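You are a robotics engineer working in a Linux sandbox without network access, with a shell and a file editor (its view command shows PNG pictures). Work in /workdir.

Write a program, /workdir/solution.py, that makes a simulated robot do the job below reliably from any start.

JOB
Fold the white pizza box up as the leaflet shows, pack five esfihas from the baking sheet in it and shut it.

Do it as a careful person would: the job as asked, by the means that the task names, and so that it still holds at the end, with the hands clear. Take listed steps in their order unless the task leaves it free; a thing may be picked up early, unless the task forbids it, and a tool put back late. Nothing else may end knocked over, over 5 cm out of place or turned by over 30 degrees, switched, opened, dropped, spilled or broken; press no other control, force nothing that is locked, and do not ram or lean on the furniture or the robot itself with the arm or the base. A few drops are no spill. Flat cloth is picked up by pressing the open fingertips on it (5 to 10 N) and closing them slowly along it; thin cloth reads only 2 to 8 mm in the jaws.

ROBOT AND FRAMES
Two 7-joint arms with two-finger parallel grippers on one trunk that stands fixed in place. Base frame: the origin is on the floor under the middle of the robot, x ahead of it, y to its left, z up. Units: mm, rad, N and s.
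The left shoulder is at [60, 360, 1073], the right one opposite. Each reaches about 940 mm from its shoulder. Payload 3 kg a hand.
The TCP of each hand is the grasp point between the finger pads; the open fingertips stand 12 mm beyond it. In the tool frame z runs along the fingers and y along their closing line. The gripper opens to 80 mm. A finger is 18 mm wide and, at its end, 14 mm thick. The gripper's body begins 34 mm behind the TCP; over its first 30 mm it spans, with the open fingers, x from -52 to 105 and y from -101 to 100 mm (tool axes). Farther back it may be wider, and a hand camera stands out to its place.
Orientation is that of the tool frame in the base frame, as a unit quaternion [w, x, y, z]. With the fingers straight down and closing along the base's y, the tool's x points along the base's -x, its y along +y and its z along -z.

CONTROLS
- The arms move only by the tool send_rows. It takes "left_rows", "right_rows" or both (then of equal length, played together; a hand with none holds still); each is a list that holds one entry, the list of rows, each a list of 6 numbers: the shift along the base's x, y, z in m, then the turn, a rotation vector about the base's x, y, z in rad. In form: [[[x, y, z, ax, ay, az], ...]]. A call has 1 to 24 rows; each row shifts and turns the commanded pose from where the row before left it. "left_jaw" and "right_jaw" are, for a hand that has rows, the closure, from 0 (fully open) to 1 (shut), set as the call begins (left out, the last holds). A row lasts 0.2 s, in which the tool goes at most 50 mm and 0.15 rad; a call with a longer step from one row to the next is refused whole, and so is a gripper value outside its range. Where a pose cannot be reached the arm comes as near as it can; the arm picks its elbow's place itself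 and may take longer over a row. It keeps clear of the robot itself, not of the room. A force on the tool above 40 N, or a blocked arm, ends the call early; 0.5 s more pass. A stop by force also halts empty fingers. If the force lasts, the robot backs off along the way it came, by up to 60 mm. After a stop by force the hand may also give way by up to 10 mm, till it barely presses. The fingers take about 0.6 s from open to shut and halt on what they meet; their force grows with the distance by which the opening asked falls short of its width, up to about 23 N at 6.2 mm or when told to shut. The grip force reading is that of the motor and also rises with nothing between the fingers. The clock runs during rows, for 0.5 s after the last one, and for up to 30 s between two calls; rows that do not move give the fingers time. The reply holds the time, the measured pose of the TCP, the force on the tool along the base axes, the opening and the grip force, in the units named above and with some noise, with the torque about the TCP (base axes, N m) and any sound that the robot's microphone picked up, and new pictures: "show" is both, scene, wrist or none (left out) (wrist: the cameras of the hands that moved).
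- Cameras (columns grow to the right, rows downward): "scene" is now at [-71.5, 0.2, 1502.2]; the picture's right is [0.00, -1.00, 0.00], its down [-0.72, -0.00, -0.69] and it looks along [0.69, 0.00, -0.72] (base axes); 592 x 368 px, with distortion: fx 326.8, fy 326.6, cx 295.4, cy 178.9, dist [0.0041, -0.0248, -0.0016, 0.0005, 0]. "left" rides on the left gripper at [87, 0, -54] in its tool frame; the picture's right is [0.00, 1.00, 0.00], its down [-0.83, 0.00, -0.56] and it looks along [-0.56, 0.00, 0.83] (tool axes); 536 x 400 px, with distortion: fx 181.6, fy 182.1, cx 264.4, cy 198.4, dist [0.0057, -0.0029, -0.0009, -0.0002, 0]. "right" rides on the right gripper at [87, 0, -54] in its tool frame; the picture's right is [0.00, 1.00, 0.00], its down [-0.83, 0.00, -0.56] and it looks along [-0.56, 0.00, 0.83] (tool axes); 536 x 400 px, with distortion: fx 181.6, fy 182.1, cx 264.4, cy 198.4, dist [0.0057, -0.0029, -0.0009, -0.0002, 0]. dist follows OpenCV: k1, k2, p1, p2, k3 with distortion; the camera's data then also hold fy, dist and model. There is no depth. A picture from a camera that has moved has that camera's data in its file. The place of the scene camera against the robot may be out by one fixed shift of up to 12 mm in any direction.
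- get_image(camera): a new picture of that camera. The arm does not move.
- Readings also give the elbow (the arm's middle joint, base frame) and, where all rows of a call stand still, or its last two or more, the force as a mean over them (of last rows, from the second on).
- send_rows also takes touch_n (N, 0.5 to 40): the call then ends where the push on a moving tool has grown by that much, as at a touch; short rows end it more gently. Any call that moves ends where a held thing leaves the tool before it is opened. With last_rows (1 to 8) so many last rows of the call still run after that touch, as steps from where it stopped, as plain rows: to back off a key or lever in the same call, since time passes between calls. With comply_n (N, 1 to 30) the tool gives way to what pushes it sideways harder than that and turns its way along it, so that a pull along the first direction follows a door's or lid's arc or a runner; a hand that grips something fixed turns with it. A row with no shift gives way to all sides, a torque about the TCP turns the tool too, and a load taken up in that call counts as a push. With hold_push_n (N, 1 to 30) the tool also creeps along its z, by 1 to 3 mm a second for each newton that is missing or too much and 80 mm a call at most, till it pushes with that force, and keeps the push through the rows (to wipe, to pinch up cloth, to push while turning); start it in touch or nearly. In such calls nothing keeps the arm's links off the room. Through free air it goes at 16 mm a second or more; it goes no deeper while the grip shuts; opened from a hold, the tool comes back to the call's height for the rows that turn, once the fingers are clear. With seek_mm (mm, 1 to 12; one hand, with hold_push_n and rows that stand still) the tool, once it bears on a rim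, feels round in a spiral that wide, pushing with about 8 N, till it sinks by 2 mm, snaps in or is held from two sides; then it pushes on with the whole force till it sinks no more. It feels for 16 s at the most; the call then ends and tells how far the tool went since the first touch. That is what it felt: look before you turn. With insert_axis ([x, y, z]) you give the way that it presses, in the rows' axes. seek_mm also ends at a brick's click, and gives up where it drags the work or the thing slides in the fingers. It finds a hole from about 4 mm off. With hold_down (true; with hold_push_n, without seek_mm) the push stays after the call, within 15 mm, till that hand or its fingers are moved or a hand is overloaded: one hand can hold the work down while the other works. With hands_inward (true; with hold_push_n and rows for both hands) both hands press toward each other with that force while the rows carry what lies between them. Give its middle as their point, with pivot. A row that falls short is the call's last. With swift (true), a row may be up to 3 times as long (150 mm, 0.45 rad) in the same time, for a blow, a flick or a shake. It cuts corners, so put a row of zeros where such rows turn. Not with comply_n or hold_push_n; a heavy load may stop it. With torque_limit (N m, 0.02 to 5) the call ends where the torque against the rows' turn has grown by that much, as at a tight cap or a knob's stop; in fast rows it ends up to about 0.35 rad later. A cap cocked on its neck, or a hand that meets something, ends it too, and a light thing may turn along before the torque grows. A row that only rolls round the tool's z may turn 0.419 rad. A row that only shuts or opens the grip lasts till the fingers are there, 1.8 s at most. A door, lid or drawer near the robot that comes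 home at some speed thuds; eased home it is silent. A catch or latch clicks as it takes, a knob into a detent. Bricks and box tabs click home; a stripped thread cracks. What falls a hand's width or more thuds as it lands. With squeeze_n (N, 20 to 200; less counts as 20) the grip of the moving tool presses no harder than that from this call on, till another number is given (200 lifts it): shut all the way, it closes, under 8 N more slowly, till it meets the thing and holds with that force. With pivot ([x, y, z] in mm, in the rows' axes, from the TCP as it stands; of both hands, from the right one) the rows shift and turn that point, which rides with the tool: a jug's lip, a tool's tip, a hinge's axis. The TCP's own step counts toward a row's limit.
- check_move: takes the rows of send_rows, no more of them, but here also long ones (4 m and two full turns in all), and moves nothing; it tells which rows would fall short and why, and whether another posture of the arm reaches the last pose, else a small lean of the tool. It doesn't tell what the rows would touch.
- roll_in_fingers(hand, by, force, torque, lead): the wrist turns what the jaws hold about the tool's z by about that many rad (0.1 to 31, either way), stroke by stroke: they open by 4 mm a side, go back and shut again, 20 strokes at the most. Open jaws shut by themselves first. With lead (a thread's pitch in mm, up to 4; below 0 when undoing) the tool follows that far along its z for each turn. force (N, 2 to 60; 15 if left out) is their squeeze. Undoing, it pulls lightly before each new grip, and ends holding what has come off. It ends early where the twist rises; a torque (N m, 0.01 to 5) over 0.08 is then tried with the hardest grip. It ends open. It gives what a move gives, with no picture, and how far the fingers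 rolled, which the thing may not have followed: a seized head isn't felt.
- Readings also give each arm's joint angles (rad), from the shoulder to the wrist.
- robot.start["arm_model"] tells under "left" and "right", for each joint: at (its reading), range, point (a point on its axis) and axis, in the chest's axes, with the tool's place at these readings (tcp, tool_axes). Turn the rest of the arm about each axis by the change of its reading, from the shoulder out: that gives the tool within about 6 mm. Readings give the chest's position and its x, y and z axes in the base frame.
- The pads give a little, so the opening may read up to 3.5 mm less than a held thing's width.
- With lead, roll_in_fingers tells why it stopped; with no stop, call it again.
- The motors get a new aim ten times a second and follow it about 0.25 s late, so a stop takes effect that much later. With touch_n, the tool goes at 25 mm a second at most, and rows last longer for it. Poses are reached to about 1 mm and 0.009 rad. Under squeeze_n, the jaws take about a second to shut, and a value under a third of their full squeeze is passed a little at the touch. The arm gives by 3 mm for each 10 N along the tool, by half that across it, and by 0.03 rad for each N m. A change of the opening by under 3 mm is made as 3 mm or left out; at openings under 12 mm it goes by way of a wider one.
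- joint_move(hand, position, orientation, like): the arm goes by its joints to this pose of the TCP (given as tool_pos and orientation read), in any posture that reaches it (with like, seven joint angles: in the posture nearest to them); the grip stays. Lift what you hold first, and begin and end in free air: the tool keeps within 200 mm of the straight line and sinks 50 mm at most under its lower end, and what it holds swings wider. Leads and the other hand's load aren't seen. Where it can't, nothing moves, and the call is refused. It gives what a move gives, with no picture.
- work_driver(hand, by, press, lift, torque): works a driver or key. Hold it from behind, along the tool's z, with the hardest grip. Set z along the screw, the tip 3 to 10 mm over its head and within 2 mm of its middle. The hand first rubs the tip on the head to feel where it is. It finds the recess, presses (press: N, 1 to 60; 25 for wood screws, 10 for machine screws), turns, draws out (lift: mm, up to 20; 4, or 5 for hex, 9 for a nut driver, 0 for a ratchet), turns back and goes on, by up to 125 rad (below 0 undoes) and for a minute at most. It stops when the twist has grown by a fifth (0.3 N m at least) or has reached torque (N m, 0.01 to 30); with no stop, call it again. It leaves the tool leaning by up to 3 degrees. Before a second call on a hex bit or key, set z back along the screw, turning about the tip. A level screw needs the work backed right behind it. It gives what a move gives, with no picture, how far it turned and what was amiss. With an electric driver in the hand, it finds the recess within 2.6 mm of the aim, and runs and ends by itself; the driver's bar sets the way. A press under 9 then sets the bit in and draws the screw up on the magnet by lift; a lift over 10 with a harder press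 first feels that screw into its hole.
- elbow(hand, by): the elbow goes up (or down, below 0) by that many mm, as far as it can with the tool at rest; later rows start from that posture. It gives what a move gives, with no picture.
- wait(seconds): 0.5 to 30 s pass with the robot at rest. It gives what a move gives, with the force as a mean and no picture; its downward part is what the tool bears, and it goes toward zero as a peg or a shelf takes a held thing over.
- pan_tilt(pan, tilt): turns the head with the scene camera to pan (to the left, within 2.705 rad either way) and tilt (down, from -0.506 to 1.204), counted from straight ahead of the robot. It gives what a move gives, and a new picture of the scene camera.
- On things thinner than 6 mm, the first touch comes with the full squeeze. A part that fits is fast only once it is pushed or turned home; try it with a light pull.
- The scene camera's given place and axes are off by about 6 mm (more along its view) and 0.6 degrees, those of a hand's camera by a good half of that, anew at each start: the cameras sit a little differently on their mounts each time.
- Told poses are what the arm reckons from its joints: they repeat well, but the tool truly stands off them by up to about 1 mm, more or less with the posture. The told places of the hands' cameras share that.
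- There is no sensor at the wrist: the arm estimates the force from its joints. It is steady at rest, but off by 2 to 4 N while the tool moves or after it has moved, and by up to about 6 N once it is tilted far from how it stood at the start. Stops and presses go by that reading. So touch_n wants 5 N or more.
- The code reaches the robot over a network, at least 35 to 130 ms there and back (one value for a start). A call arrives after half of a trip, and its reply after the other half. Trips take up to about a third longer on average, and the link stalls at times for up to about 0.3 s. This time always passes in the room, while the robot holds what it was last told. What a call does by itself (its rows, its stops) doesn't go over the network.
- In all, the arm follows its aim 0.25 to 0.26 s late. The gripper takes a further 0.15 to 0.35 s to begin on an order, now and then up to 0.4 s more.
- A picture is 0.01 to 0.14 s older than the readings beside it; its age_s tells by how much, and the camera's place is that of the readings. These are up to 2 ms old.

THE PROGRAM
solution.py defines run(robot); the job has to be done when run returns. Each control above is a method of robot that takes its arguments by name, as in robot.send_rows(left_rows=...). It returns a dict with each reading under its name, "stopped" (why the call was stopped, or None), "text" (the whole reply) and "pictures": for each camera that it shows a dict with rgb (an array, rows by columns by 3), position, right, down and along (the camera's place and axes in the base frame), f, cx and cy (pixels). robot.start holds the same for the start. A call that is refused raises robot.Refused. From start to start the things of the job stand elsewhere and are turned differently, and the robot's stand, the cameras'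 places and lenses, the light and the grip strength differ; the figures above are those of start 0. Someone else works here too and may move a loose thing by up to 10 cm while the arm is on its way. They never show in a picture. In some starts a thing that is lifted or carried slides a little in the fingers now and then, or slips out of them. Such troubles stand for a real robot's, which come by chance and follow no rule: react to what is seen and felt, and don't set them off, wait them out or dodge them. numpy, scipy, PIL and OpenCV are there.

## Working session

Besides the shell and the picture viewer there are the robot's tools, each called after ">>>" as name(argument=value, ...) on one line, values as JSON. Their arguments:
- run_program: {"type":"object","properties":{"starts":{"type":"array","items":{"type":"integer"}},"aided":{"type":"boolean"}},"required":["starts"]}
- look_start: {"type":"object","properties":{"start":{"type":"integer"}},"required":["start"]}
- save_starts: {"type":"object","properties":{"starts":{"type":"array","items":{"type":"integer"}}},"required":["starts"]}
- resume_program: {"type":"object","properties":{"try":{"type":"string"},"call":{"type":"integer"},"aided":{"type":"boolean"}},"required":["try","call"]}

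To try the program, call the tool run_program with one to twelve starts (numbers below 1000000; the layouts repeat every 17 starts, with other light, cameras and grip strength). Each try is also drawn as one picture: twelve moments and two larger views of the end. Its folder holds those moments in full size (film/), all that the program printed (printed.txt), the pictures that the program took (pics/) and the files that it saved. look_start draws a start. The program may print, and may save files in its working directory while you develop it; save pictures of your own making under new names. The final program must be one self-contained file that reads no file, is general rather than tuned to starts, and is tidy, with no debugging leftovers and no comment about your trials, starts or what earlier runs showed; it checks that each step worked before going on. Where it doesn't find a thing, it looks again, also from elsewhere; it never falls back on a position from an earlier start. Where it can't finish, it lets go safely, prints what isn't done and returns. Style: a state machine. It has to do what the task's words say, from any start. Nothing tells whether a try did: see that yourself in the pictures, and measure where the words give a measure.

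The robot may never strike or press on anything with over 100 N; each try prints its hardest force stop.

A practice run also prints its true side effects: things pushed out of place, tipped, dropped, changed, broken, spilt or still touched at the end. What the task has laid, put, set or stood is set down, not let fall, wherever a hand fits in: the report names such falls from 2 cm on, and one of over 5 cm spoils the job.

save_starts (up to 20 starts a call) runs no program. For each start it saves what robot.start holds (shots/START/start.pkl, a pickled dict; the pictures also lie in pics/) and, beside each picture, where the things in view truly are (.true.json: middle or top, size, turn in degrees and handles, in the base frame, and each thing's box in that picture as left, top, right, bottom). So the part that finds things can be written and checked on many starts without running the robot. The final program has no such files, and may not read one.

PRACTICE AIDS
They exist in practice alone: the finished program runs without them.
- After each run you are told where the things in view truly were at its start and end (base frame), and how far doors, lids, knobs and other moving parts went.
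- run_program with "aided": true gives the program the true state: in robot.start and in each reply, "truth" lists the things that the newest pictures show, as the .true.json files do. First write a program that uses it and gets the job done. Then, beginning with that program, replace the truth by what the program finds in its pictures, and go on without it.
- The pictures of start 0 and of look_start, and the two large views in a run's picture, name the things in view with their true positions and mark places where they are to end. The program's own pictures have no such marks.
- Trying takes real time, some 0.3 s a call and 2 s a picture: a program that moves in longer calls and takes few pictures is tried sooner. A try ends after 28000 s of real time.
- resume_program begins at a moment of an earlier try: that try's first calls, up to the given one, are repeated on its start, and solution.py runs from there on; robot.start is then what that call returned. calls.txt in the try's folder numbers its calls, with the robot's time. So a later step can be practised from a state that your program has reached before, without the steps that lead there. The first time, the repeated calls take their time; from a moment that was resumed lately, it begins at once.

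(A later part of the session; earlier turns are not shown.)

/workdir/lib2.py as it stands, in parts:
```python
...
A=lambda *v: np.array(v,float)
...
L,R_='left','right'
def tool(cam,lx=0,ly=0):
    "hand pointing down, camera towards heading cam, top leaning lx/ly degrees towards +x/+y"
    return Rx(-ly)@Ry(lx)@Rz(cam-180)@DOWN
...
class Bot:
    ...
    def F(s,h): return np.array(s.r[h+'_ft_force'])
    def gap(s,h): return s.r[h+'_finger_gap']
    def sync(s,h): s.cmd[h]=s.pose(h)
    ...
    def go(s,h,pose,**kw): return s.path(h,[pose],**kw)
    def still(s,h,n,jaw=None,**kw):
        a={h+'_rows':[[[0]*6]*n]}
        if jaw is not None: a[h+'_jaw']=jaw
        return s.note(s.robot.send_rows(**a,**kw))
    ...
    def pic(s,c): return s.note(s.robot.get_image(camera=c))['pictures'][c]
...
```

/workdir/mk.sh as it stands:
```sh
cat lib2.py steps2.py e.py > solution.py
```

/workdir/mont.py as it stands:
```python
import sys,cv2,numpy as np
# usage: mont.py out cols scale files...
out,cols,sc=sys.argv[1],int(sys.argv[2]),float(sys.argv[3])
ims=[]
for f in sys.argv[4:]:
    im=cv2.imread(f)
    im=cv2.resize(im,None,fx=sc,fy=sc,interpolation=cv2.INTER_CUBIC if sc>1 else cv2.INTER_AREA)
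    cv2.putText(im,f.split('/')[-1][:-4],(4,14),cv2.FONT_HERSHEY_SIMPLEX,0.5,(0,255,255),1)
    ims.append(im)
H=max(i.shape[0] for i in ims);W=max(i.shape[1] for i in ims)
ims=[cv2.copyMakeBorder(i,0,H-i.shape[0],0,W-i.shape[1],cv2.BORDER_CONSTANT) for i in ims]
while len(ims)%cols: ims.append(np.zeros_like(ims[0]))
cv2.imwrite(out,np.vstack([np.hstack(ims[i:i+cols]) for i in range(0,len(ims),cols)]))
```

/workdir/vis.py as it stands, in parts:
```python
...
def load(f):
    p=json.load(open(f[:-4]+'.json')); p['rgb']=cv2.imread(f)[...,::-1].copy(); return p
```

```bash
cd /workdir; ls runs | tail -70 | tr '\n' ' '; ls shots/0 shots/0/pics; cat shots/0/pics/000_scene.true.json | head -80
```

```text
002_start0 003_start0 004_start0 005_start0 006_start0 007_start0 008_start0 009_start0 010_start0 011_start0 012_start13 013_start13 014_start13 015_start13 016_start13 017_start13 018_start13 019_start13 020_start13 021_start13 022_start13 023_start13 024_start13 025_start13 026_start13 027_start13 028_start13 029_start13 030_start13 031_start13 032_start13 033_start13 034_start13 035_start13 036_start13 037_start13 038_start13 039_start13 040_start13 041_start13 042_start13 043_start13 044_start13 045_start13 046_start13 047_start13 048_start13 049_start13 050_start13 051_start13 052_start13 053_start13 054_start13 055_start13 056_start13 057_start13 058_start13 059_start13 060_start13 061_start13 062_start13 063_start13 064_start13 shots/0:
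pics
start.pkl

shots/0/pics:
000_left.json
000_left.png
000_left.true.json
000_right.json
000_right.png
000_right.true.json
000_scene.json
000_scene.png
000_scene.true.json
{"time_s": 0.0, "things": [{"name": "white pizza box", "centre": [637.0, 195.0, 741.0], "size": [193.0, 203.0, 3.0], "yaw": -17.0, "tilt": 0, "foot_top_z": [740.0, 743.0], "box": [189, 153, 274, 210]}, {"name": "esfiha", "centre": [691.0, -175.0, 753.0], "size": [52.0, 51.0, 18.0], "yaw": -85.0, "tilt": 0, "foot_top_z": [744.0, 762.0], "box": [341, 157, 357, 170]}, {"name": "white pizza box inside", "top": [638.0, 197.0, 743.0], "size": [166.0, 166.0], "yaw": -17.0}, {"name": "esfiha", "centre": [749.0, -117.0, 753.0], "size": [52.0, 51.0, 18.0], "yaw": 135.0, "tilt": 0, "foot_top_z": [744.0, 762.0], "box": [322, 146, 338, 158]}, {"name": "esfiha", "centre": [662.0, -85.0, 753.0], "size": [52.0, 51.0, 18.0], "yaw": -155.0, "tilt": 0, "foot_top_z": [744.0, 762.0], "box": [313, 164, 330, 177]}, {"name": "esfiha", "centre": [601.0, -145.0, 753.0], "size": [52.0, 51.0, 18.0], "yaw": -15.0, "tilt": 0, "foot_top_z": [744.0, 762.0], "box": [334, 177, 351, 192]}, {"name": "esfiha", "centre": [632.0, -233.0, 753.0], "size": [52.0, 51.0, 18.0], "yaw": 55.0, "tilt": 0, "foot_top_z": [744.0, 762.0], "box": [361, 169, 378, 184]}, {"name": "white pizza box left side", "centre": [525.0, 230.0, 741.0], "moves": "turns", "axis": [0.3, 0.95, 0.0], "pivot": [545.0, 224.0, 741.0], "now": 0.0, "shut_open": [90.0, 0.0], "box": [183, 194, 251, 221]}, {"name": "white pizza box back wall", "centre": [674.0, 312.0, 741.0], "moves": "turns", "axis": [0.95, -0.3, 0.0], "pivot": [668.0, 292.0, 741.0], "now": -0.0, "shut_open": [90.0, 0.0], "box": [177, 151, 218, 194]}, {"name": "white pizza box left back ear", "centre": [562.0,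 346.0, 741.0], "handles": [[575.0, 360.0, 741.0]], "moves": "turns", "axis": [0.95, -0.3, 0.0], "pivot": [554.0, 324.0, 741.0], "now": 0.0, "shut_open": [90.0, 0.0], "box": [171, 192, 189, 204]}, {"name": "baking sheet", "centre": [661.0, -145.0, 745.0], "size": [180.0, 260.0, 10.0], "yaw": 135.0, "tilt": 0, "foot_top_z": [740.0, 750.0], "box": [294, 141, 390, 210]}, {"name": "white pizza box right side", "centre": [749.0, 160.0, 741.0], "moves": "turns", "axis": [-0.3, -0.95, 0.0], "pivot": [729.0, 166.0, 741.0], "now": 0.0, "shut_open": [90.0, 0.0], "box": [219, 146, 277, 165]}, {"name": "white pizza box front wall", "centre": [601.0, 78.0, 741.0], "moves": "turns", "axis": [-0.95, 0.3, 0.0], "pivot": [607.0, 98.0, 741.0], "now": -0.0, "shut_open": [90.0, 0.0], "box": [252, 165, 286, 214]}, {"name": "white pizza box right back ear", "centre": [785.0, 276.0, 741.0], "handles": [[786.0, 294.0, 741.0]], "moves": "turns", "axis": [0.95, -0.3, 0.0], "pivot": [779.0, 254.0, 741.0], "now": 0.0, "shut_open": [90.0, 0.0], "box": [206, 145, 224, 153]}, {"name": "white pizza box left front ear", "centre": [489.0, 112.0, 741.0], "handles": [[491.0, 91.0, 741.0]], "moves": "turns", "axis": [-0.95, 0.3, 0.0], "pivot": [495.0, 137.0, 741.0], "now": 0.0, "shut_open": [90.0, 0.0], "box": [246, 210, 267, 223]}, {"name": "white pizza box lid", "centre": [709.0, 423.0, 741.0], "moves": "turns", "axis": [0.95, -0.3, 0.0], "pivot": [680.0, 331.0, 741.0], "now": 0.0, "shut_open": [90.0, 0.0], "box": [125, 141, 207, 191]}]}
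```

```bash
cd /workdir; for r in 031 036 037 038 039 040 041 044 046 047 051 053 056 061 064; do echo "=== $r"; awk '/^def run\(robot\)/{p=1} p' runs/${r}_start13/solution.py | head -30; done; cat runs/064_start13/calls.txt | cut -c1-150 | head -60
```

```text
=== 031
def run(robot):
    b=Bot(robot); b.frame()
    drag(b,'left',(0,70),(492,290)); b.pic('left'); print(b.all()); b.frame()
    b.go('left',A(620,420,980),DOWN)
    h='right'; O=A(-96.4,-20,1.4); U=A(1,0,0)
    p0,R0=b.cmd[h]
    for th in (0,15,30,45):
        way=[gt(b,O,U,RR,60,15,90),gt(b,O,U,RR,th,15,60),gt(b,O,U,RR,th,15)]
        rows=b.rows(h,way,1000,3)
        print(th,robot.check_move(right_rows=[rows])['text'].split('time_s')[0][:300])
    b.path(h,[gt(b,O,U,RR,60,15,90),gt(b,O,U,RR,30,15,60)],jaw=0.5); b.log('pre',h); b.pic('right')
    b.go(h,*gt(b,O,U,RR,30,15)); b.log('at',h); b.pic('scene')
    b.still(h,5,jaw=1); b.log('shut',h)
    for th in (45,60,75,90,105,115,120):
        b.go(h,*gt(b,O,U,RR,th,15),turn=0.07); b.log('th%d G%.1f/%.0f'%(th,b.r[h+'_finger_gap'],b.r[h+'_gripper_force']),h); print('    ',b.r[h+'_torque'])
    b.go(h,*gt(b,O,U,RR,88,15),turn=0.07); b.log('back',h)
    b.still(h,3,jaw=0.7); b.go(h,*gt(b,O,U,RR,88,15,60)); b.log('free',h); b.pic('scene')
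=== 036
def run(robot):
    b=Bot(robot); f=b.frame()
    work=Frame(A(408+140,215,740),Rz(50))
    near_side(b,f,work); far_side(b,work)
    f=b.frame(); pushover(b,L,f,138)
    b.hold(L,f,(68,0),tool(0,lx=12)); b.log('hold',L)
    b.grip(R_,40); b.go(R_,b.back(R_,50))
    f=b.frame(); pushover(b,R_,f,138)
    print(b.all()); b.pic('scene')
=== 037
def run(robot):
    b=Bot(robot); f=b.frame()
    work=Frame(A(408+140,215,740),Rz(50))
    near_side(b,f,work); far_side(b,work)
    f=b.frame(); pushover(b,L,f,138)
    b.hold(L,f,(68,0),tool(0,lx=12)); b.log('hold',L)
    b.grip(R_,40); b.go(R_,b.back(R_,50))
    f=b.frame(); pushover(b,R_,f,138)
    print(b.all()); b.pic('scene')
=== 038
def run(robot):
    b=Bot(robot); f=b.frame()
    ear(b,R_,f,-1,69,100); b.pic(R_)
    ear(b,R_,f,1,69,130); b.pic(R_)
    print(b.all()); b.pic('scene')
=== 039
def run(robot):
    b=Bot(robot); f=b.frame()
    ear(b,R_,f,-1,69,100); b.pic(R_)
    ear(b,R_,f,1,69,130); b.pic(R_)
    print(b.all()); b.pic('scene')
=== 040
def run(robot):
    b=Bot(robot); f=b.frame()
    work=Frame(A(408+130,225,740),Rz(45))
    near_side(b,f,work); far_side(b,work)
    f=b.frame(); ear(b,L,f,1,60,170); ear(b,L,f,-1,60,170)
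    f=b.frame(); straddle(b,f)
    b.grip(R_,40); b.go(R_,b.back(R_,50))
    f=b.frame(); ear(b,R_,f,1,60,170); ear(b,R_,f,-1,60,170)
    f=b.frame(); print(b.all()); lift_front(b,f)
    print(b.all()); b.pic('scene')
=== 041
def run(robot):
    b=Bot(robot); f=b.frame()
    work=Frame(A(408+130,225,740),Rz(45))
    near_side(b,f,work); far_side(b,work)
    f=b.frame(); ear(b,L,f,1,56,170); ear(b,L,f,-1,56,170)
    f=b.frame(); straddle(b,f)
    b.grip(R_,40); b.go(R_,b.back(R_,50))
    f=b.frame(); ear(b,R_,f,1,56,170); ear(b,R_,f,-1,56,170)
    f=b.frame(); print(b.all()); lift_front(b,f)
    print(b.all()); b.pic('scene')
=== 044
def run(robot):
    b=Bot(robot); f=b.frame()
    straddle(b,f); press(b,L)
    b.grip(R_,40); b.go(R_,b.back(R_,50))
    f=b.frame(); pushover(b,R_,f); ear(b,R_,f,1,70,168); ear(b,R_,f,-1,70,168); nudge(b,R_,f)
    f=b.frame(); crease_front(b,f); f=b.frame()
    roll_front(b,f)
    print(b.all()); b.pic(R_)
=== 046
def run(robot):
    b=Bot(robot); f=b.frame()
    lift_front(b,f); f=b.frame()
    roll_front(b,f)
    print(b.all()); b.pic(R_)
=== 047
def run(robot):
    b=Bot(robot); f=b.frame()
    roll_front(b,f)
    print(b.all()); b.pic(R_)
=== 051
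def run(robot):
    b=Bot(robot); f=b.frame(); h=R_; x=-56
    b.cmd[h]=(b.cmd[h][0]-Z*2.4,b.cmd[h][1])
    W=lambda g,z,t: f.tip((x,-103.5+g/2,z),tool(180)@Rx(-t))
    for g,z,t in ((39,34,0),(36,22,-2),(33,11,-4),(29,8,-6),(29,12,-6)):
        b.go(h,W(g,z,t),jaw=1-g/80,step=4)
    lg(b,'c')
    b.go(h,W(23,13,-6),jaw=1,step=1); lg(b,'shut')
    for i in range(5):
        z=f.loc(b.tipat(h))[2]
        b.go(h,W(max(9.4,b.gap(h)-5),z+1.5,6),step=2,turn=0.06); lg(b,'up')
        g=b.gap(h); z=f.loc(b.tipat(h))[2]
        b.go(h,W(g+2,z,-10),step=2,turn=0.08); lg(b,'back')
        if g<11.5: break
    b.go(h,W(13,z-5,-12),step=2,turn=0.08); lg(b,'press')
    b.go(h,W(9.4,z-8,0),step=2,turn=0.08); lg(b,'press')
    b.go(h,W(9.4,z-1,0),step=2,turn=0.08); lg(b,'ease')
    b.pic(h)
    b.grip(h,30); b.log('open',h); b.go(h,b.shifted(h,Z*70)); b.log('off',h)
    print(b.all()); b.pic(R_)
=== 053
def run(robot):
    b=Bot(robot); f0=b.frame(); f=Frame(A(540,200,740),Rz(0))
    raise_lid(b,f0,f); f=b.frame(); fold_flap(b,f); lid_frame(b,f); b.pic('scene')
=== 056
def run(robot):
    b=Bot(robot); f0=b.frame(); b.pic('scene')
    b.go(L,b.shifted(L,Z*120))
    f=Frame((560,200,740),Rz(30)); carry(b,f0,f); b.pic('scene'); twist_wing(b,f,1)
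    f0=f; f=Frame((610,200,740),Rz(-15)); carry(b,f0,f); b.pic('scene'); twist_wing(b,f,-1)
    f0=f; f=Frame((560,200,740),Rz(0)); carry(b,f0,f); b.pic('scene')
    b.go(L,flap_pose(f,55,60,back=110),jaw=0)
    fold_flap(b,f); b.pic('scene')
=== 061
def run(robot):
    b=Bot(robot); f=b.frame()
    b.go(L,(b.cmd[L][0]+A(0,0,60),tool(200)))
    iron_wing(b,f,1,40); b.pic('scene'); f=b.frame()
    iron_wing(b,f,-1,0); b.pic('scene'); print(b.all()); f=b.frame()
    iron_flap(b,f); b.pic('scene'); print(b.all())
    raise_again(b,f); b.pic('scene'); print(b.all())
=== 064
def run(robot):
    b=Bot(robot); f=b.frame()
    raise_again(b,f); b.pic('scene'); f=b.frame()
    shut(b,f)
1 1.8 s send_rows
2 2.7 s send_rows
3 4.0 s send_rows
4 4.8 s send_rows
5 8.1 s send_rows
6 9.1 s send_rows
7 9.2 s get_image
8 9.2 s check_move
9 11.0 s send_rows
10 11.0 s check_move
11 14.8 s send_rows
12 15.7 s send_rows
13 18.0 s send_rows
14 23.4 s send_rows
15 24.7 s send_rows
16 28.0 s send_rows
17 30.9 s send_rows
18 31.9 s send_rows
19 31.9 s get_image
20 34.3 s send_rows
21 39.7 s send_rows
22 41.4 s send_rows
23 42.4 s send_rows
24 42.4 s check_move
25 45.8 s send_rows
26 48.8 s send_rows
27 50.1 s send_rows
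28 52.1 s send_rows
29 55.0 s send_rows
30 56.4 s send_rows
31 56.4 s check_move
32 56.5 s check_move
33 59.8 s send_rows
34 60.6 s send_rows
35 62.9 s send_rows
36 63.7 s send_rows
37 65.4 s send_rows
38 67.2 s send_rows
39 68.1 s send_rows
40 68.2 s check_move
41 71.9 s send_rows
42 74.4 s send_rows
43 75.2 s send_rows
44 76.0 s send_rows
45 76.7 s send_rows
46 78.6 s send_rows
47 80.4 s send_rows
48 83.4 s send_rows
49 84.7 s send_rows
50 86.7 s send_rows
51 89.6 s send_rows
52 91.0 s send_rows
53 94.5 s send_rows
54 94.5 s check_move
55 94.6 s check_move
56 95.3 s send_rows
57 96.5 s send_rows
58 98.0 s send_rows
59 99.6 s send_rows
60 100.8 s send_rows
```

View /workdir/start0/pics/000_scene.png

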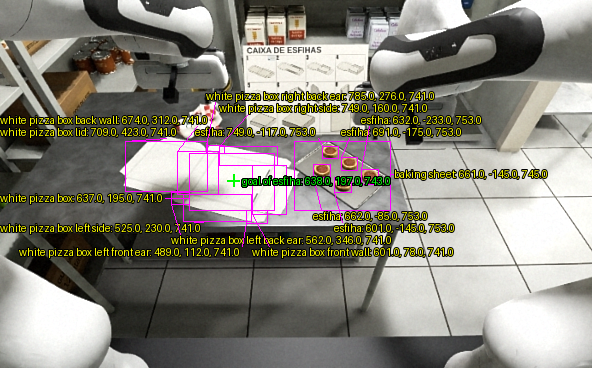

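```bash
cd /workdir; grep -n "def drag" -A22 steps.py lib.py | cut -c1-220; cat runs/064_start13/calls.txt | wc -l; ls runs/064_start13 runs/064_start13/pics | head -40; cat runs/031_start13/printed.txt | head -20; cat ik.py
```

```text
steps.py:2:def drag(b,h,p,to):
steps.py-3-    R=Rx(20 if h=='right' else -20)@DOWN
steps.py-4-    a=b.W(p[0],p[1],0); t=12*R[:,2]
steps.py-5-    b.go(h,a+Z*70-t,R,jaw=1); b.go(h,a+Z*14-t,R); b.go(h,a-Z*2-t,R,touch_n=6,step=4)
steps.py-6-    q=b.pose(h)[0]-Z*4; b.go(h,q,R)
steps.py-7-    q=q+A(to[0]-a[0],to[1]-a[1],0); b.go(h,q,R,step=8); b.go(h,q+Z*60,R)
steps.py-8-def gt(b,O,U,R0,th,rt,back=0):
steps.py-9-    "hand pose holding the flap hinged at O (inward U) at angle th with its tips rt from the hinge"
steps.py-10-    V=np.cross(Z,U); Q=rv(V*np.radians(th-90))
steps.py-11-    return b.tip(O+Q@Z*(rt+back),Q@R0)
steps.py-12-def pushover(b,h,s,y,ang,R,half,r=34):
steps.py-13-    U=A(-s,0,0); O=A(s*96.4,y,1.4)
steps.py-14-    def P(u,z): return b.tip(O+U*(u-half)+Z*z,R)
steps.py-15-    pt=lambda t:(-r*cosd(t)-1.4*sind(t),r*sind(t)-1.4*cosd(t))
steps.py-16-    b.go(h,*P(-32,75),jaw=1); b.go(h,*P(-32,27))
steps.py-17-    b.path(h,[P(-6,31)]+[P(*pt(t)) for t in (100,115,130,145,ang)],step=10); b.log('over',h)
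steps.py-18-    for i in range(2):
steps.py-19-        e=(b.local(h)-O)[2]-pt(ang)[1]
steps.py-20-        p,Rw=b.cmd[h]; b.go(h,p-Z*e*1.1,Rw); b.log('over',h)
steps.py-21-    b.path(h,[P(*pt(t)) for t in (140,115,95)]+[P(-20,36),P(-22,80)],step=20); b.log('off',h)
steps.py-22-def near_side(b,dx=50):
steps.py-23-    h='right'; O=A(-96.4,-30,1.4); U=A(1,0,0)
steps.py-24-    b.path(h,[gt(b,O,U,RR,60,18,90),gt(b,O,U,RR,33,18,60)],jaw=0.1)
227
runs/064_start13:
calls.txt
film
film.png
pics
printed.txt
solution.py

runs/064_start13/pics:
248_scene.json
248_scene.png
260_right.json
260_right.png
264_right.json
264_right.png
271_scene.json
271_scene.png
275_right.json
275_right.png
 box 498 223 741 y-3 t0
0 right hand would fall short: row 2, 3 (row 2: the arm would meet the robot's body; short by 33.0 mm and 0.332 rad; no clear posture reaches the last pose from here; it does with the tool turned by [0.017, 0.262, 0.0] rad about the base axes)
15 right hand would fall short: row 2, 3 (row 2: the arm would meet the robot's body; short by 8.0 mm and 0.07 rad; another posture of the arm reaches the last pose)
30 every row is in reach
45 every row is in reach
pre r tip=[-162.   -19.1   38.6] F=[-0.7  0.2  1.9] g=40 |  box 498 223 741 y-3 t0
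at r tip=[-110.4  -19.8    8.8] F=[0.2 0.7 3.1] g=40 |  box 503 223 742 y-3 t0
shut r tip=[-109.6  -19.7    9.9] F=[1.7 0.3 6.2] g=4 | LS=20.9 RS=0.7 box 509 224 741 y-2 t0
th45 G4.3/28 r tip=[-107.8  -20.    14.9] F=[ 0.7  0.2 10.2] g=4 | LS=33.7 RS=0.7 box 509 225 741 y-2 t0
     [-0.48, -0.42, -0.43]
th60 G5.1/28 r tip=[-104.7  -19.9   19.1] F=[-1.8 -1.3 12.2] g=5 | LS=45.8 RS=0.7 box 509 225 741 y-2 t0
     [-0.42, -0.51, -0.12]
th75 G5.5/28 r tip=[-100.7  -19.5   23.3] F=[ 0.9 -0.9 17.1] g=6 | LS=58.5 RS=0.7 box 509 225 741 y-2 t0
     [-0.81, -0.19, -0.12]
th90 G5.9/28 r tip=[-95.2 -19.6  26.4] F=[ 0.3 -4.  22.7] g=6 | LS=72.7 RS=0.7 box 509 225 741 y-2 t0
     [-0.62, -0.19, 0.15]
th105 G5.9/28 r tip=[-88.3 -19.   27.9] F=[ 5.9 -3.7 26.3] g=6 | LS=87.9 RS=0.7 box 509 225 741 y-2 t0
     [-0.47, -0.17, 0.21]
th115 G2.7/28 r tip=[-87.6 -18.8  25.1] F=[ 5.7 -0.5 21.8] g=3 | LS=114.2 RS=0.7 box 496 224 741 y-3 t0
     [-0.08, 0.33, 0.25]
import pickle,numpy as np
from lib2 import *
from scipy.optimize import least_squares
S=pickle.load(open('shots/13/start.pkl','rb')); M=S['arm_model']
def chain(h):
    m=M[h]; J=[dict(at=a,range=r,point=p,axis=x) for a,r,p,x in zip(m['at'],m['range'],m['point'],m['axis'])]
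    return m,J
def fk(h,q):
    m,J=chain(h); R=np.eye(3); t=np.zeros(3); pts=[]
    for j,qi in zip(J,q):
        p=np.array(j['point']); pts.append(R@p+t)
        Rj=rv(np.array(j['axis'])*(qi-j['at'])); t=t+R@(p-Rj@p); R=R@Rj
    c=np.array(S['chest position'])
    return R@np.array(m['tcp'])+t+c, R@np.array(m['tool_axes']).T, np.array(pts)+c
def ik(h,p,R,q0=None):
    m,J=chain(h); lo=np.array([j['range'][0] for j in J])+0.05; hi=np.array([j['range'][1] for j in J])-0.05
    q0=np.array([j['at'] for j in J]) if q0 is None else q0
    def f(q):
        pp,RR,_=fk(h,q); return np.r_[pp-p,200*vr(RR@R.T),0.3*(q-q0)]
    r=least_squares(f,np.clip(q0,lo+1e-3,hi-1e-3),bounds=(lo,hi),max_nfev=60)
    return np.linalg.norm(r.fun[:6]),r.x
if __name__=='__main__':
    print(M['left'].keys() if isinstance(M['left'],dict) else M['left'])
    m,J=chain('left'); print([j['range'] for j in J]); print(fk('left',[j['at'] for j in J])[:2])
```

```bash
cd /workdir; python3 - <<'E'
import json,pickle,numpy as np
for n in range(17):
    s=pickle.load(open(f'shots/{n}/start.pkl','rb'))
    T={}
    for c in ('scene','left','right'):
        for t in json.load(open(f'shots/{n}/pics/000_{c}.true.json'))['things']:
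            T.setdefault(t['name'],[]); 
            if t.get('centre') not in [q.get('centre') for q in T[t['name']]]: T[t['name']].append(t)
    b=T['white pizza box'][0]; sh=T.get('baking sheet',[{}])[0]
    print(n,'box',b['centre'],b['yaw'],'sheet',sh.get('centre'),sh.get('yaw'),'L',np.round(s['left_tool_pos']),'R',np.round(s['right_tool_pos']),'cam',np.round(s['pictures']['scene']['position']), s['head pan, tilt'] if 'head pan, tilt' in s else '', round(s['pictures']['left']['f']), round(s['pictures']['scene']['f']))
print(s.keys()); print([k for k in T])
E
```

```text
0 box [637.0, 195.0, 741.0] -17.0 sheet [661.0, -145.0, 745.0] 135.0 L [ 608.  254. 1057.] R [ 488. -219. 1039.] cam [ -72.    0. 1502.] [0.002, 0.808] 182 327
1 box [642.0, 258.0, 745.0] -32.0 sheet [584.0, -151.0, 745.0] -135.0 L [ 598.  199. 1002.] R [ 587. -283. 1005.] cam [ -72.    7. 1501.] [0.073, 0.822] 182 272
2 box [666.0, 277.0, 741.0] -21.0 sheet [661.0, -194.0, 745.0] 128.0 L [534. 158. 991.] R [ 570. -261. 1028.] cam [ -72.   10. 1503.] [0.105, 0.805] 182 306
3 box [639.0, 300.0, 742.0] -15.0 sheet [605.0, -23.0, 745.0] 107.0 L [500. 252. 982.] R [ 630. -120. 1008.] cam [ -74.   20. 1501.] [0.215, 0.822] 182 305
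4 box [574.0, 327.0, 742.0] -32.0 sheet [598.0, -107.0, 745.0] -82.0 L [ 533.  362. 1032.] R [ 637. -145. 1028.] cam [ -75.   10. 1498.] [0.11, 0.852] 182 274
5 box [672.0, 242.0, 741.0] -11.0 sheet [638.0, -118.0, 745.0] 139.0 L [ 533.  189. 1082.] R [ 577. -229. 1050.] cam [ -72.    7. 1502.] [0.077, 0.808] 182 271
6 box [612.0, 224.0, 741.0] -18.0 sheet [618.0, -240.0, 745.0] -77.0 L [599. 208. 995.] R [ 643. -272. 1002.] cam [-7.3e+01 -1.0e+00  1.5e+03] [-0.014, 0.831] 182 300
7 box [628.0, 279.0, 741.0] 29.0 sheet None None L [606. 254. 994.] R [ 506. -168. 1013.] cam [ -73.   10. 1501.] [0.113, 0.819] 182 271
8 box [708.0, 203.0, 742.0] -5.0 sheet [604.0, -148.0, 745.0] -156.0 L [ 618.  204. 1083.] R [ 514. -239. 1078.] cam [ -74.   -7. 1499.] [-0.079, 0.84] 182 277
9 box [606.0, 286.0, 741.0] -12.0 sheet [619.0, -143.0, 745.0] -104.0 L [ 555.  226. 1052.] R [ 610. -209. 1012.] cam [ -76.   20. 1499.] [0.227, 0.846] 182 286
10 box [656.0, 206.0, 741.0] -1.0 sheet [674.0, -158.0, 745.0] -166.0 L [ 503.  186. 1034.] R [ 498. -294. 1015.] cam [ -71.    9. 1504.] [0.096, 0.796] 182 284
11 box [641.0, 198.0, 741.0] -13.0 sheet [638.0, -160.0, 745.0] 104.0 L [ 629.  234. 1066.] R [ 564. -225. 1066.] cam [ -72.   -4. 1502.] [-0.044, 0.808] 182 266
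12 box [641.0, 264.0, 741.0] 2.0 sheet [645.0, -153.0, 745.0] -104.0 L [592. 200. 975.] R [ 528. -249. 1002.] cam [ -71.    9. 1503.] [0.098, 0.798] 182 272
13 box [590.0, 247.0, 741.0] -6.0 sheet [638.0, -156.0, 745.0] 5.0 L [ 578.  278. 1060.] R [ 500. -168. 1052.] cam [ -74.   14. 1500.] [0.155, 0.834] 182 320
14 box [628.0, 175.0, 741.0] -18.0 sheet [648.0, -214.0, 745.0] 108.0 L [ 552.  197. 1023.] R [ 576. -325. 1060.] cam [-7.200e+01 -1.000e+00  1.501e+03] [-0.016, 0.824] 182 276
15 box [657.0, 292.0, 741.0] 8.0 sheet None None L [ 606.  348. 1036.] R [ 663. -169. 1083.] cam [ -75.   14. 1498.] [0.157, 0.85] 182 288
16 box [643.0, 248.0, 741.0] -27.0 sheet [613.0, -169.0, 745.0] 147.0 L [ 490.  241. 1042.] R [ 596. -267.  993.] cam [ -76.   -4. 1496.] [-0.044, 0.874] 182 264
dict_keys(['stopped', 'text', 'time_s', 'left_tool_pos', 'left_orientation', 'left_ft_force', 'left_torque', 'left_finger_gap', 'left_gripper_force', 'left_joint angles', 'left_elbow', 'right_tool_pos', 'right_orientation', 'right_ft_force', 'right_torque', 'right_finger_gap', 'right_gripper_force', 'right_joint angles', 'right_elbow', 'chest position', 'chest axes', 'head pan, tilt', 'pictures', 'arm_model'])
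['white pizza box', 'esfiha', 'white pizza box inside', 'baking sheet', 'white pizza box left front ear', 'white pizza box left side', 'white pizza box front wall', 'white pizza box wall top', 'white pizza box inner wall', 'white pizza box left back ear', 'white pizza box back wall', 'white pizza box right front ear']
```

```bash
cd /workdir; ls runs/04[0-9]_start13/pics runs/05[0-9]_start13/pics runs/06[0-9]_start13/pics | grep -v json | tr '\n' ' ' | cut -c1-2500; python3 mont.py tmp/m.png 2 1.5 shots/5/pics/000_left.png runs/064_start13/pics/260_right.png $(ls runs/051_start13/pics/*right.png | tail -1) $(ls runs/041_start13/pics/*scene.png | tail -1)
```

```text
runs/040_start13/pics: 025_left.png 077_scene.png  runs/041_start13/pics: 025_left.png 075_scene.png  runs/042_start13/pics: 097_right.png 107_right.png  runs/043_start13/pics: 076_right.png 091_right.png 101_right.png  runs/044_start13/pics: 075_right.png 095_right.png 106_right.png  runs/045_start13/pics: 100_right.png 104_right.png  runs/046_start13/pics: 097_right.png 100_right.png  runs/047_start13/pics: 094_right.png 103_right.png 114_right.png  runs/048_start13/pics: 113_right.png 117_right.png  runs/049_start13/pics: 122_right.png 126_right.png  runs/050_start13/pics: 120_right.png 124_right.png  runs/051_start13/pics: 121_right.png 125_right.png  runs/052_start13/pics: 132_left.png 146_scene.png  runs/053_start13/pics: 153_scene.png  runs/054_start13/pics: 154_scene.png 166_left.png 173_scene.png 184_left.png 191_scene.png  runs/055_start13/pics: 155_scene.png 167_scene.png  runs/056_start13/pics: 144_scene.png 151_scene.png 168_scene.png 185_scene.png 197_scene.png  runs/057_start13/pics: 200_scene.png 208_scene.png 218_scene.png 229_scene.png  runs/058_start13/pics: 201_scene.png 209_scene.png 219_scene.png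 230_scene.png  runs/059_start13/pics: 201_scene.png 209_scene.png 226_scene.png 233_scene.png 250_scene.png  runs/060_start13/pics: 201_scene.png 217_scene.png 231_scene.png  runs/061_start13/pics: 201_scene.png 216_scene.png 230_scene.png 245_scene.png 260_scene.png  runs/062_start13/pics: 288_scene.png 289_right.png  runs/063_start13/pics: 293_scene.png 294_right.png  runs/064_start13/pics: 248_scene.png 260_right.png 264_right.png 271_scene.png 275_right.png 
```

View /workdir/tmp/m.png

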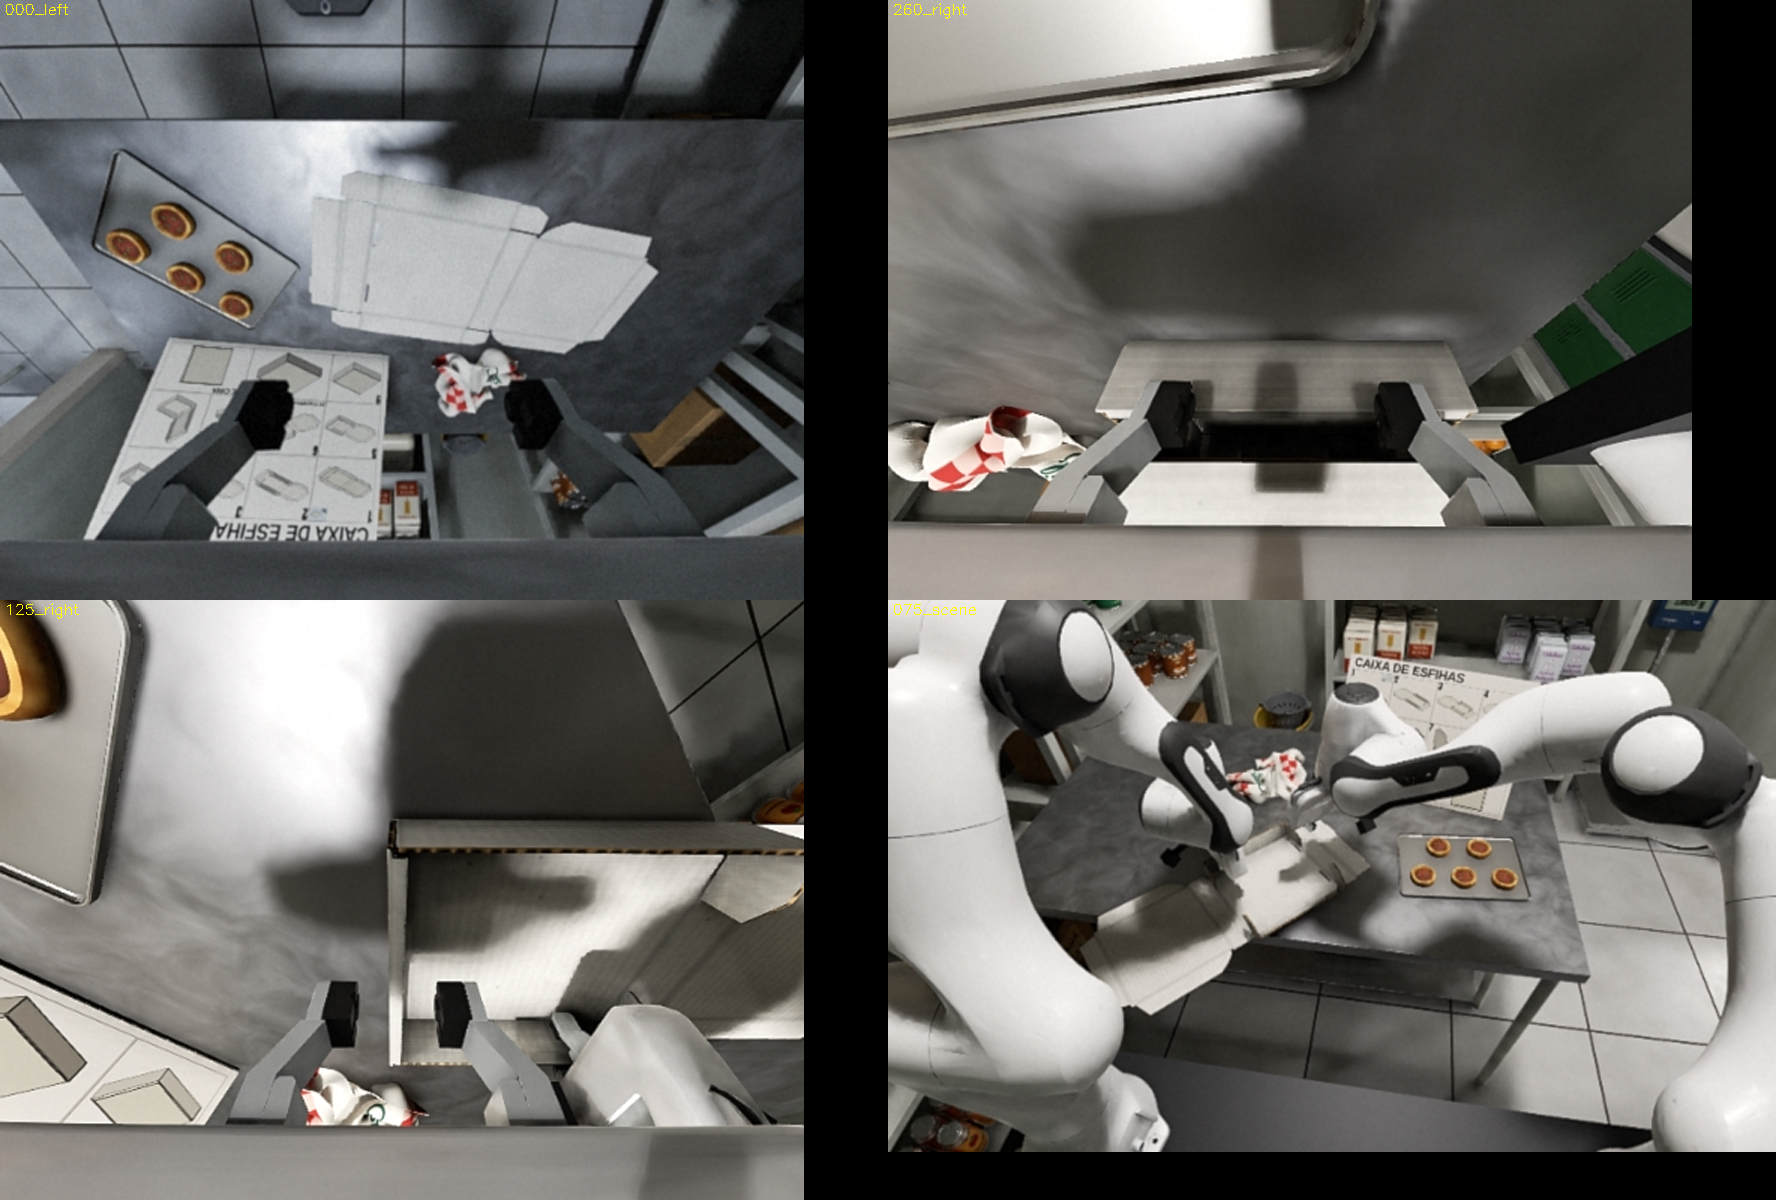

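```bash
cd /workdir
cat > e.py <<'E'
def run(robot):
    b=Bot(robot); h=R_
    es=[t for t in robot.start['truth'] if t['name']=='esfiha']
    print([(t['centre'],t['yaw']) for t in es])
    for t,g in zip(es,(51,49.5,48,46,43)):
        c=A(*t['centre']); R=tool(180)
        P=lambda z:(A(c[0],c[1],z+12),R)
        b.go(h,P(830),jaw=1-66/80); b.sync(h)
        if g in(51,43): b.pic(h)
        b.go(h,P(746),step=25); F0=b.F(h)
        b.still(h,5,jaw=1-g/80); print(g,'gap',b.gap(h),b.r['right_gripper_force'],b.F(h)-F0)
        b.go(h,P(776),step=10); b.still(h,4); e=min((q for q in b.r['truth'] if q['name']=='esfiha'),key=lambda q:np.linalg.norm(A(*q['centre'])-c))
        print('  up gap',b.gap(h),b.r['right_gripper_force'],b.F(h)-F0,e)
        b.pic(h)
        b.go(h,P(746.5),step=10); b.still(h,4,jaw=1-66/80); b.go(h,P(830))
        print([l for l in b.r['text'].split('\n') if not l.startswith(('left','right','time','chest','head'))])
E
./mk.sh
```

```text
(no output)
```

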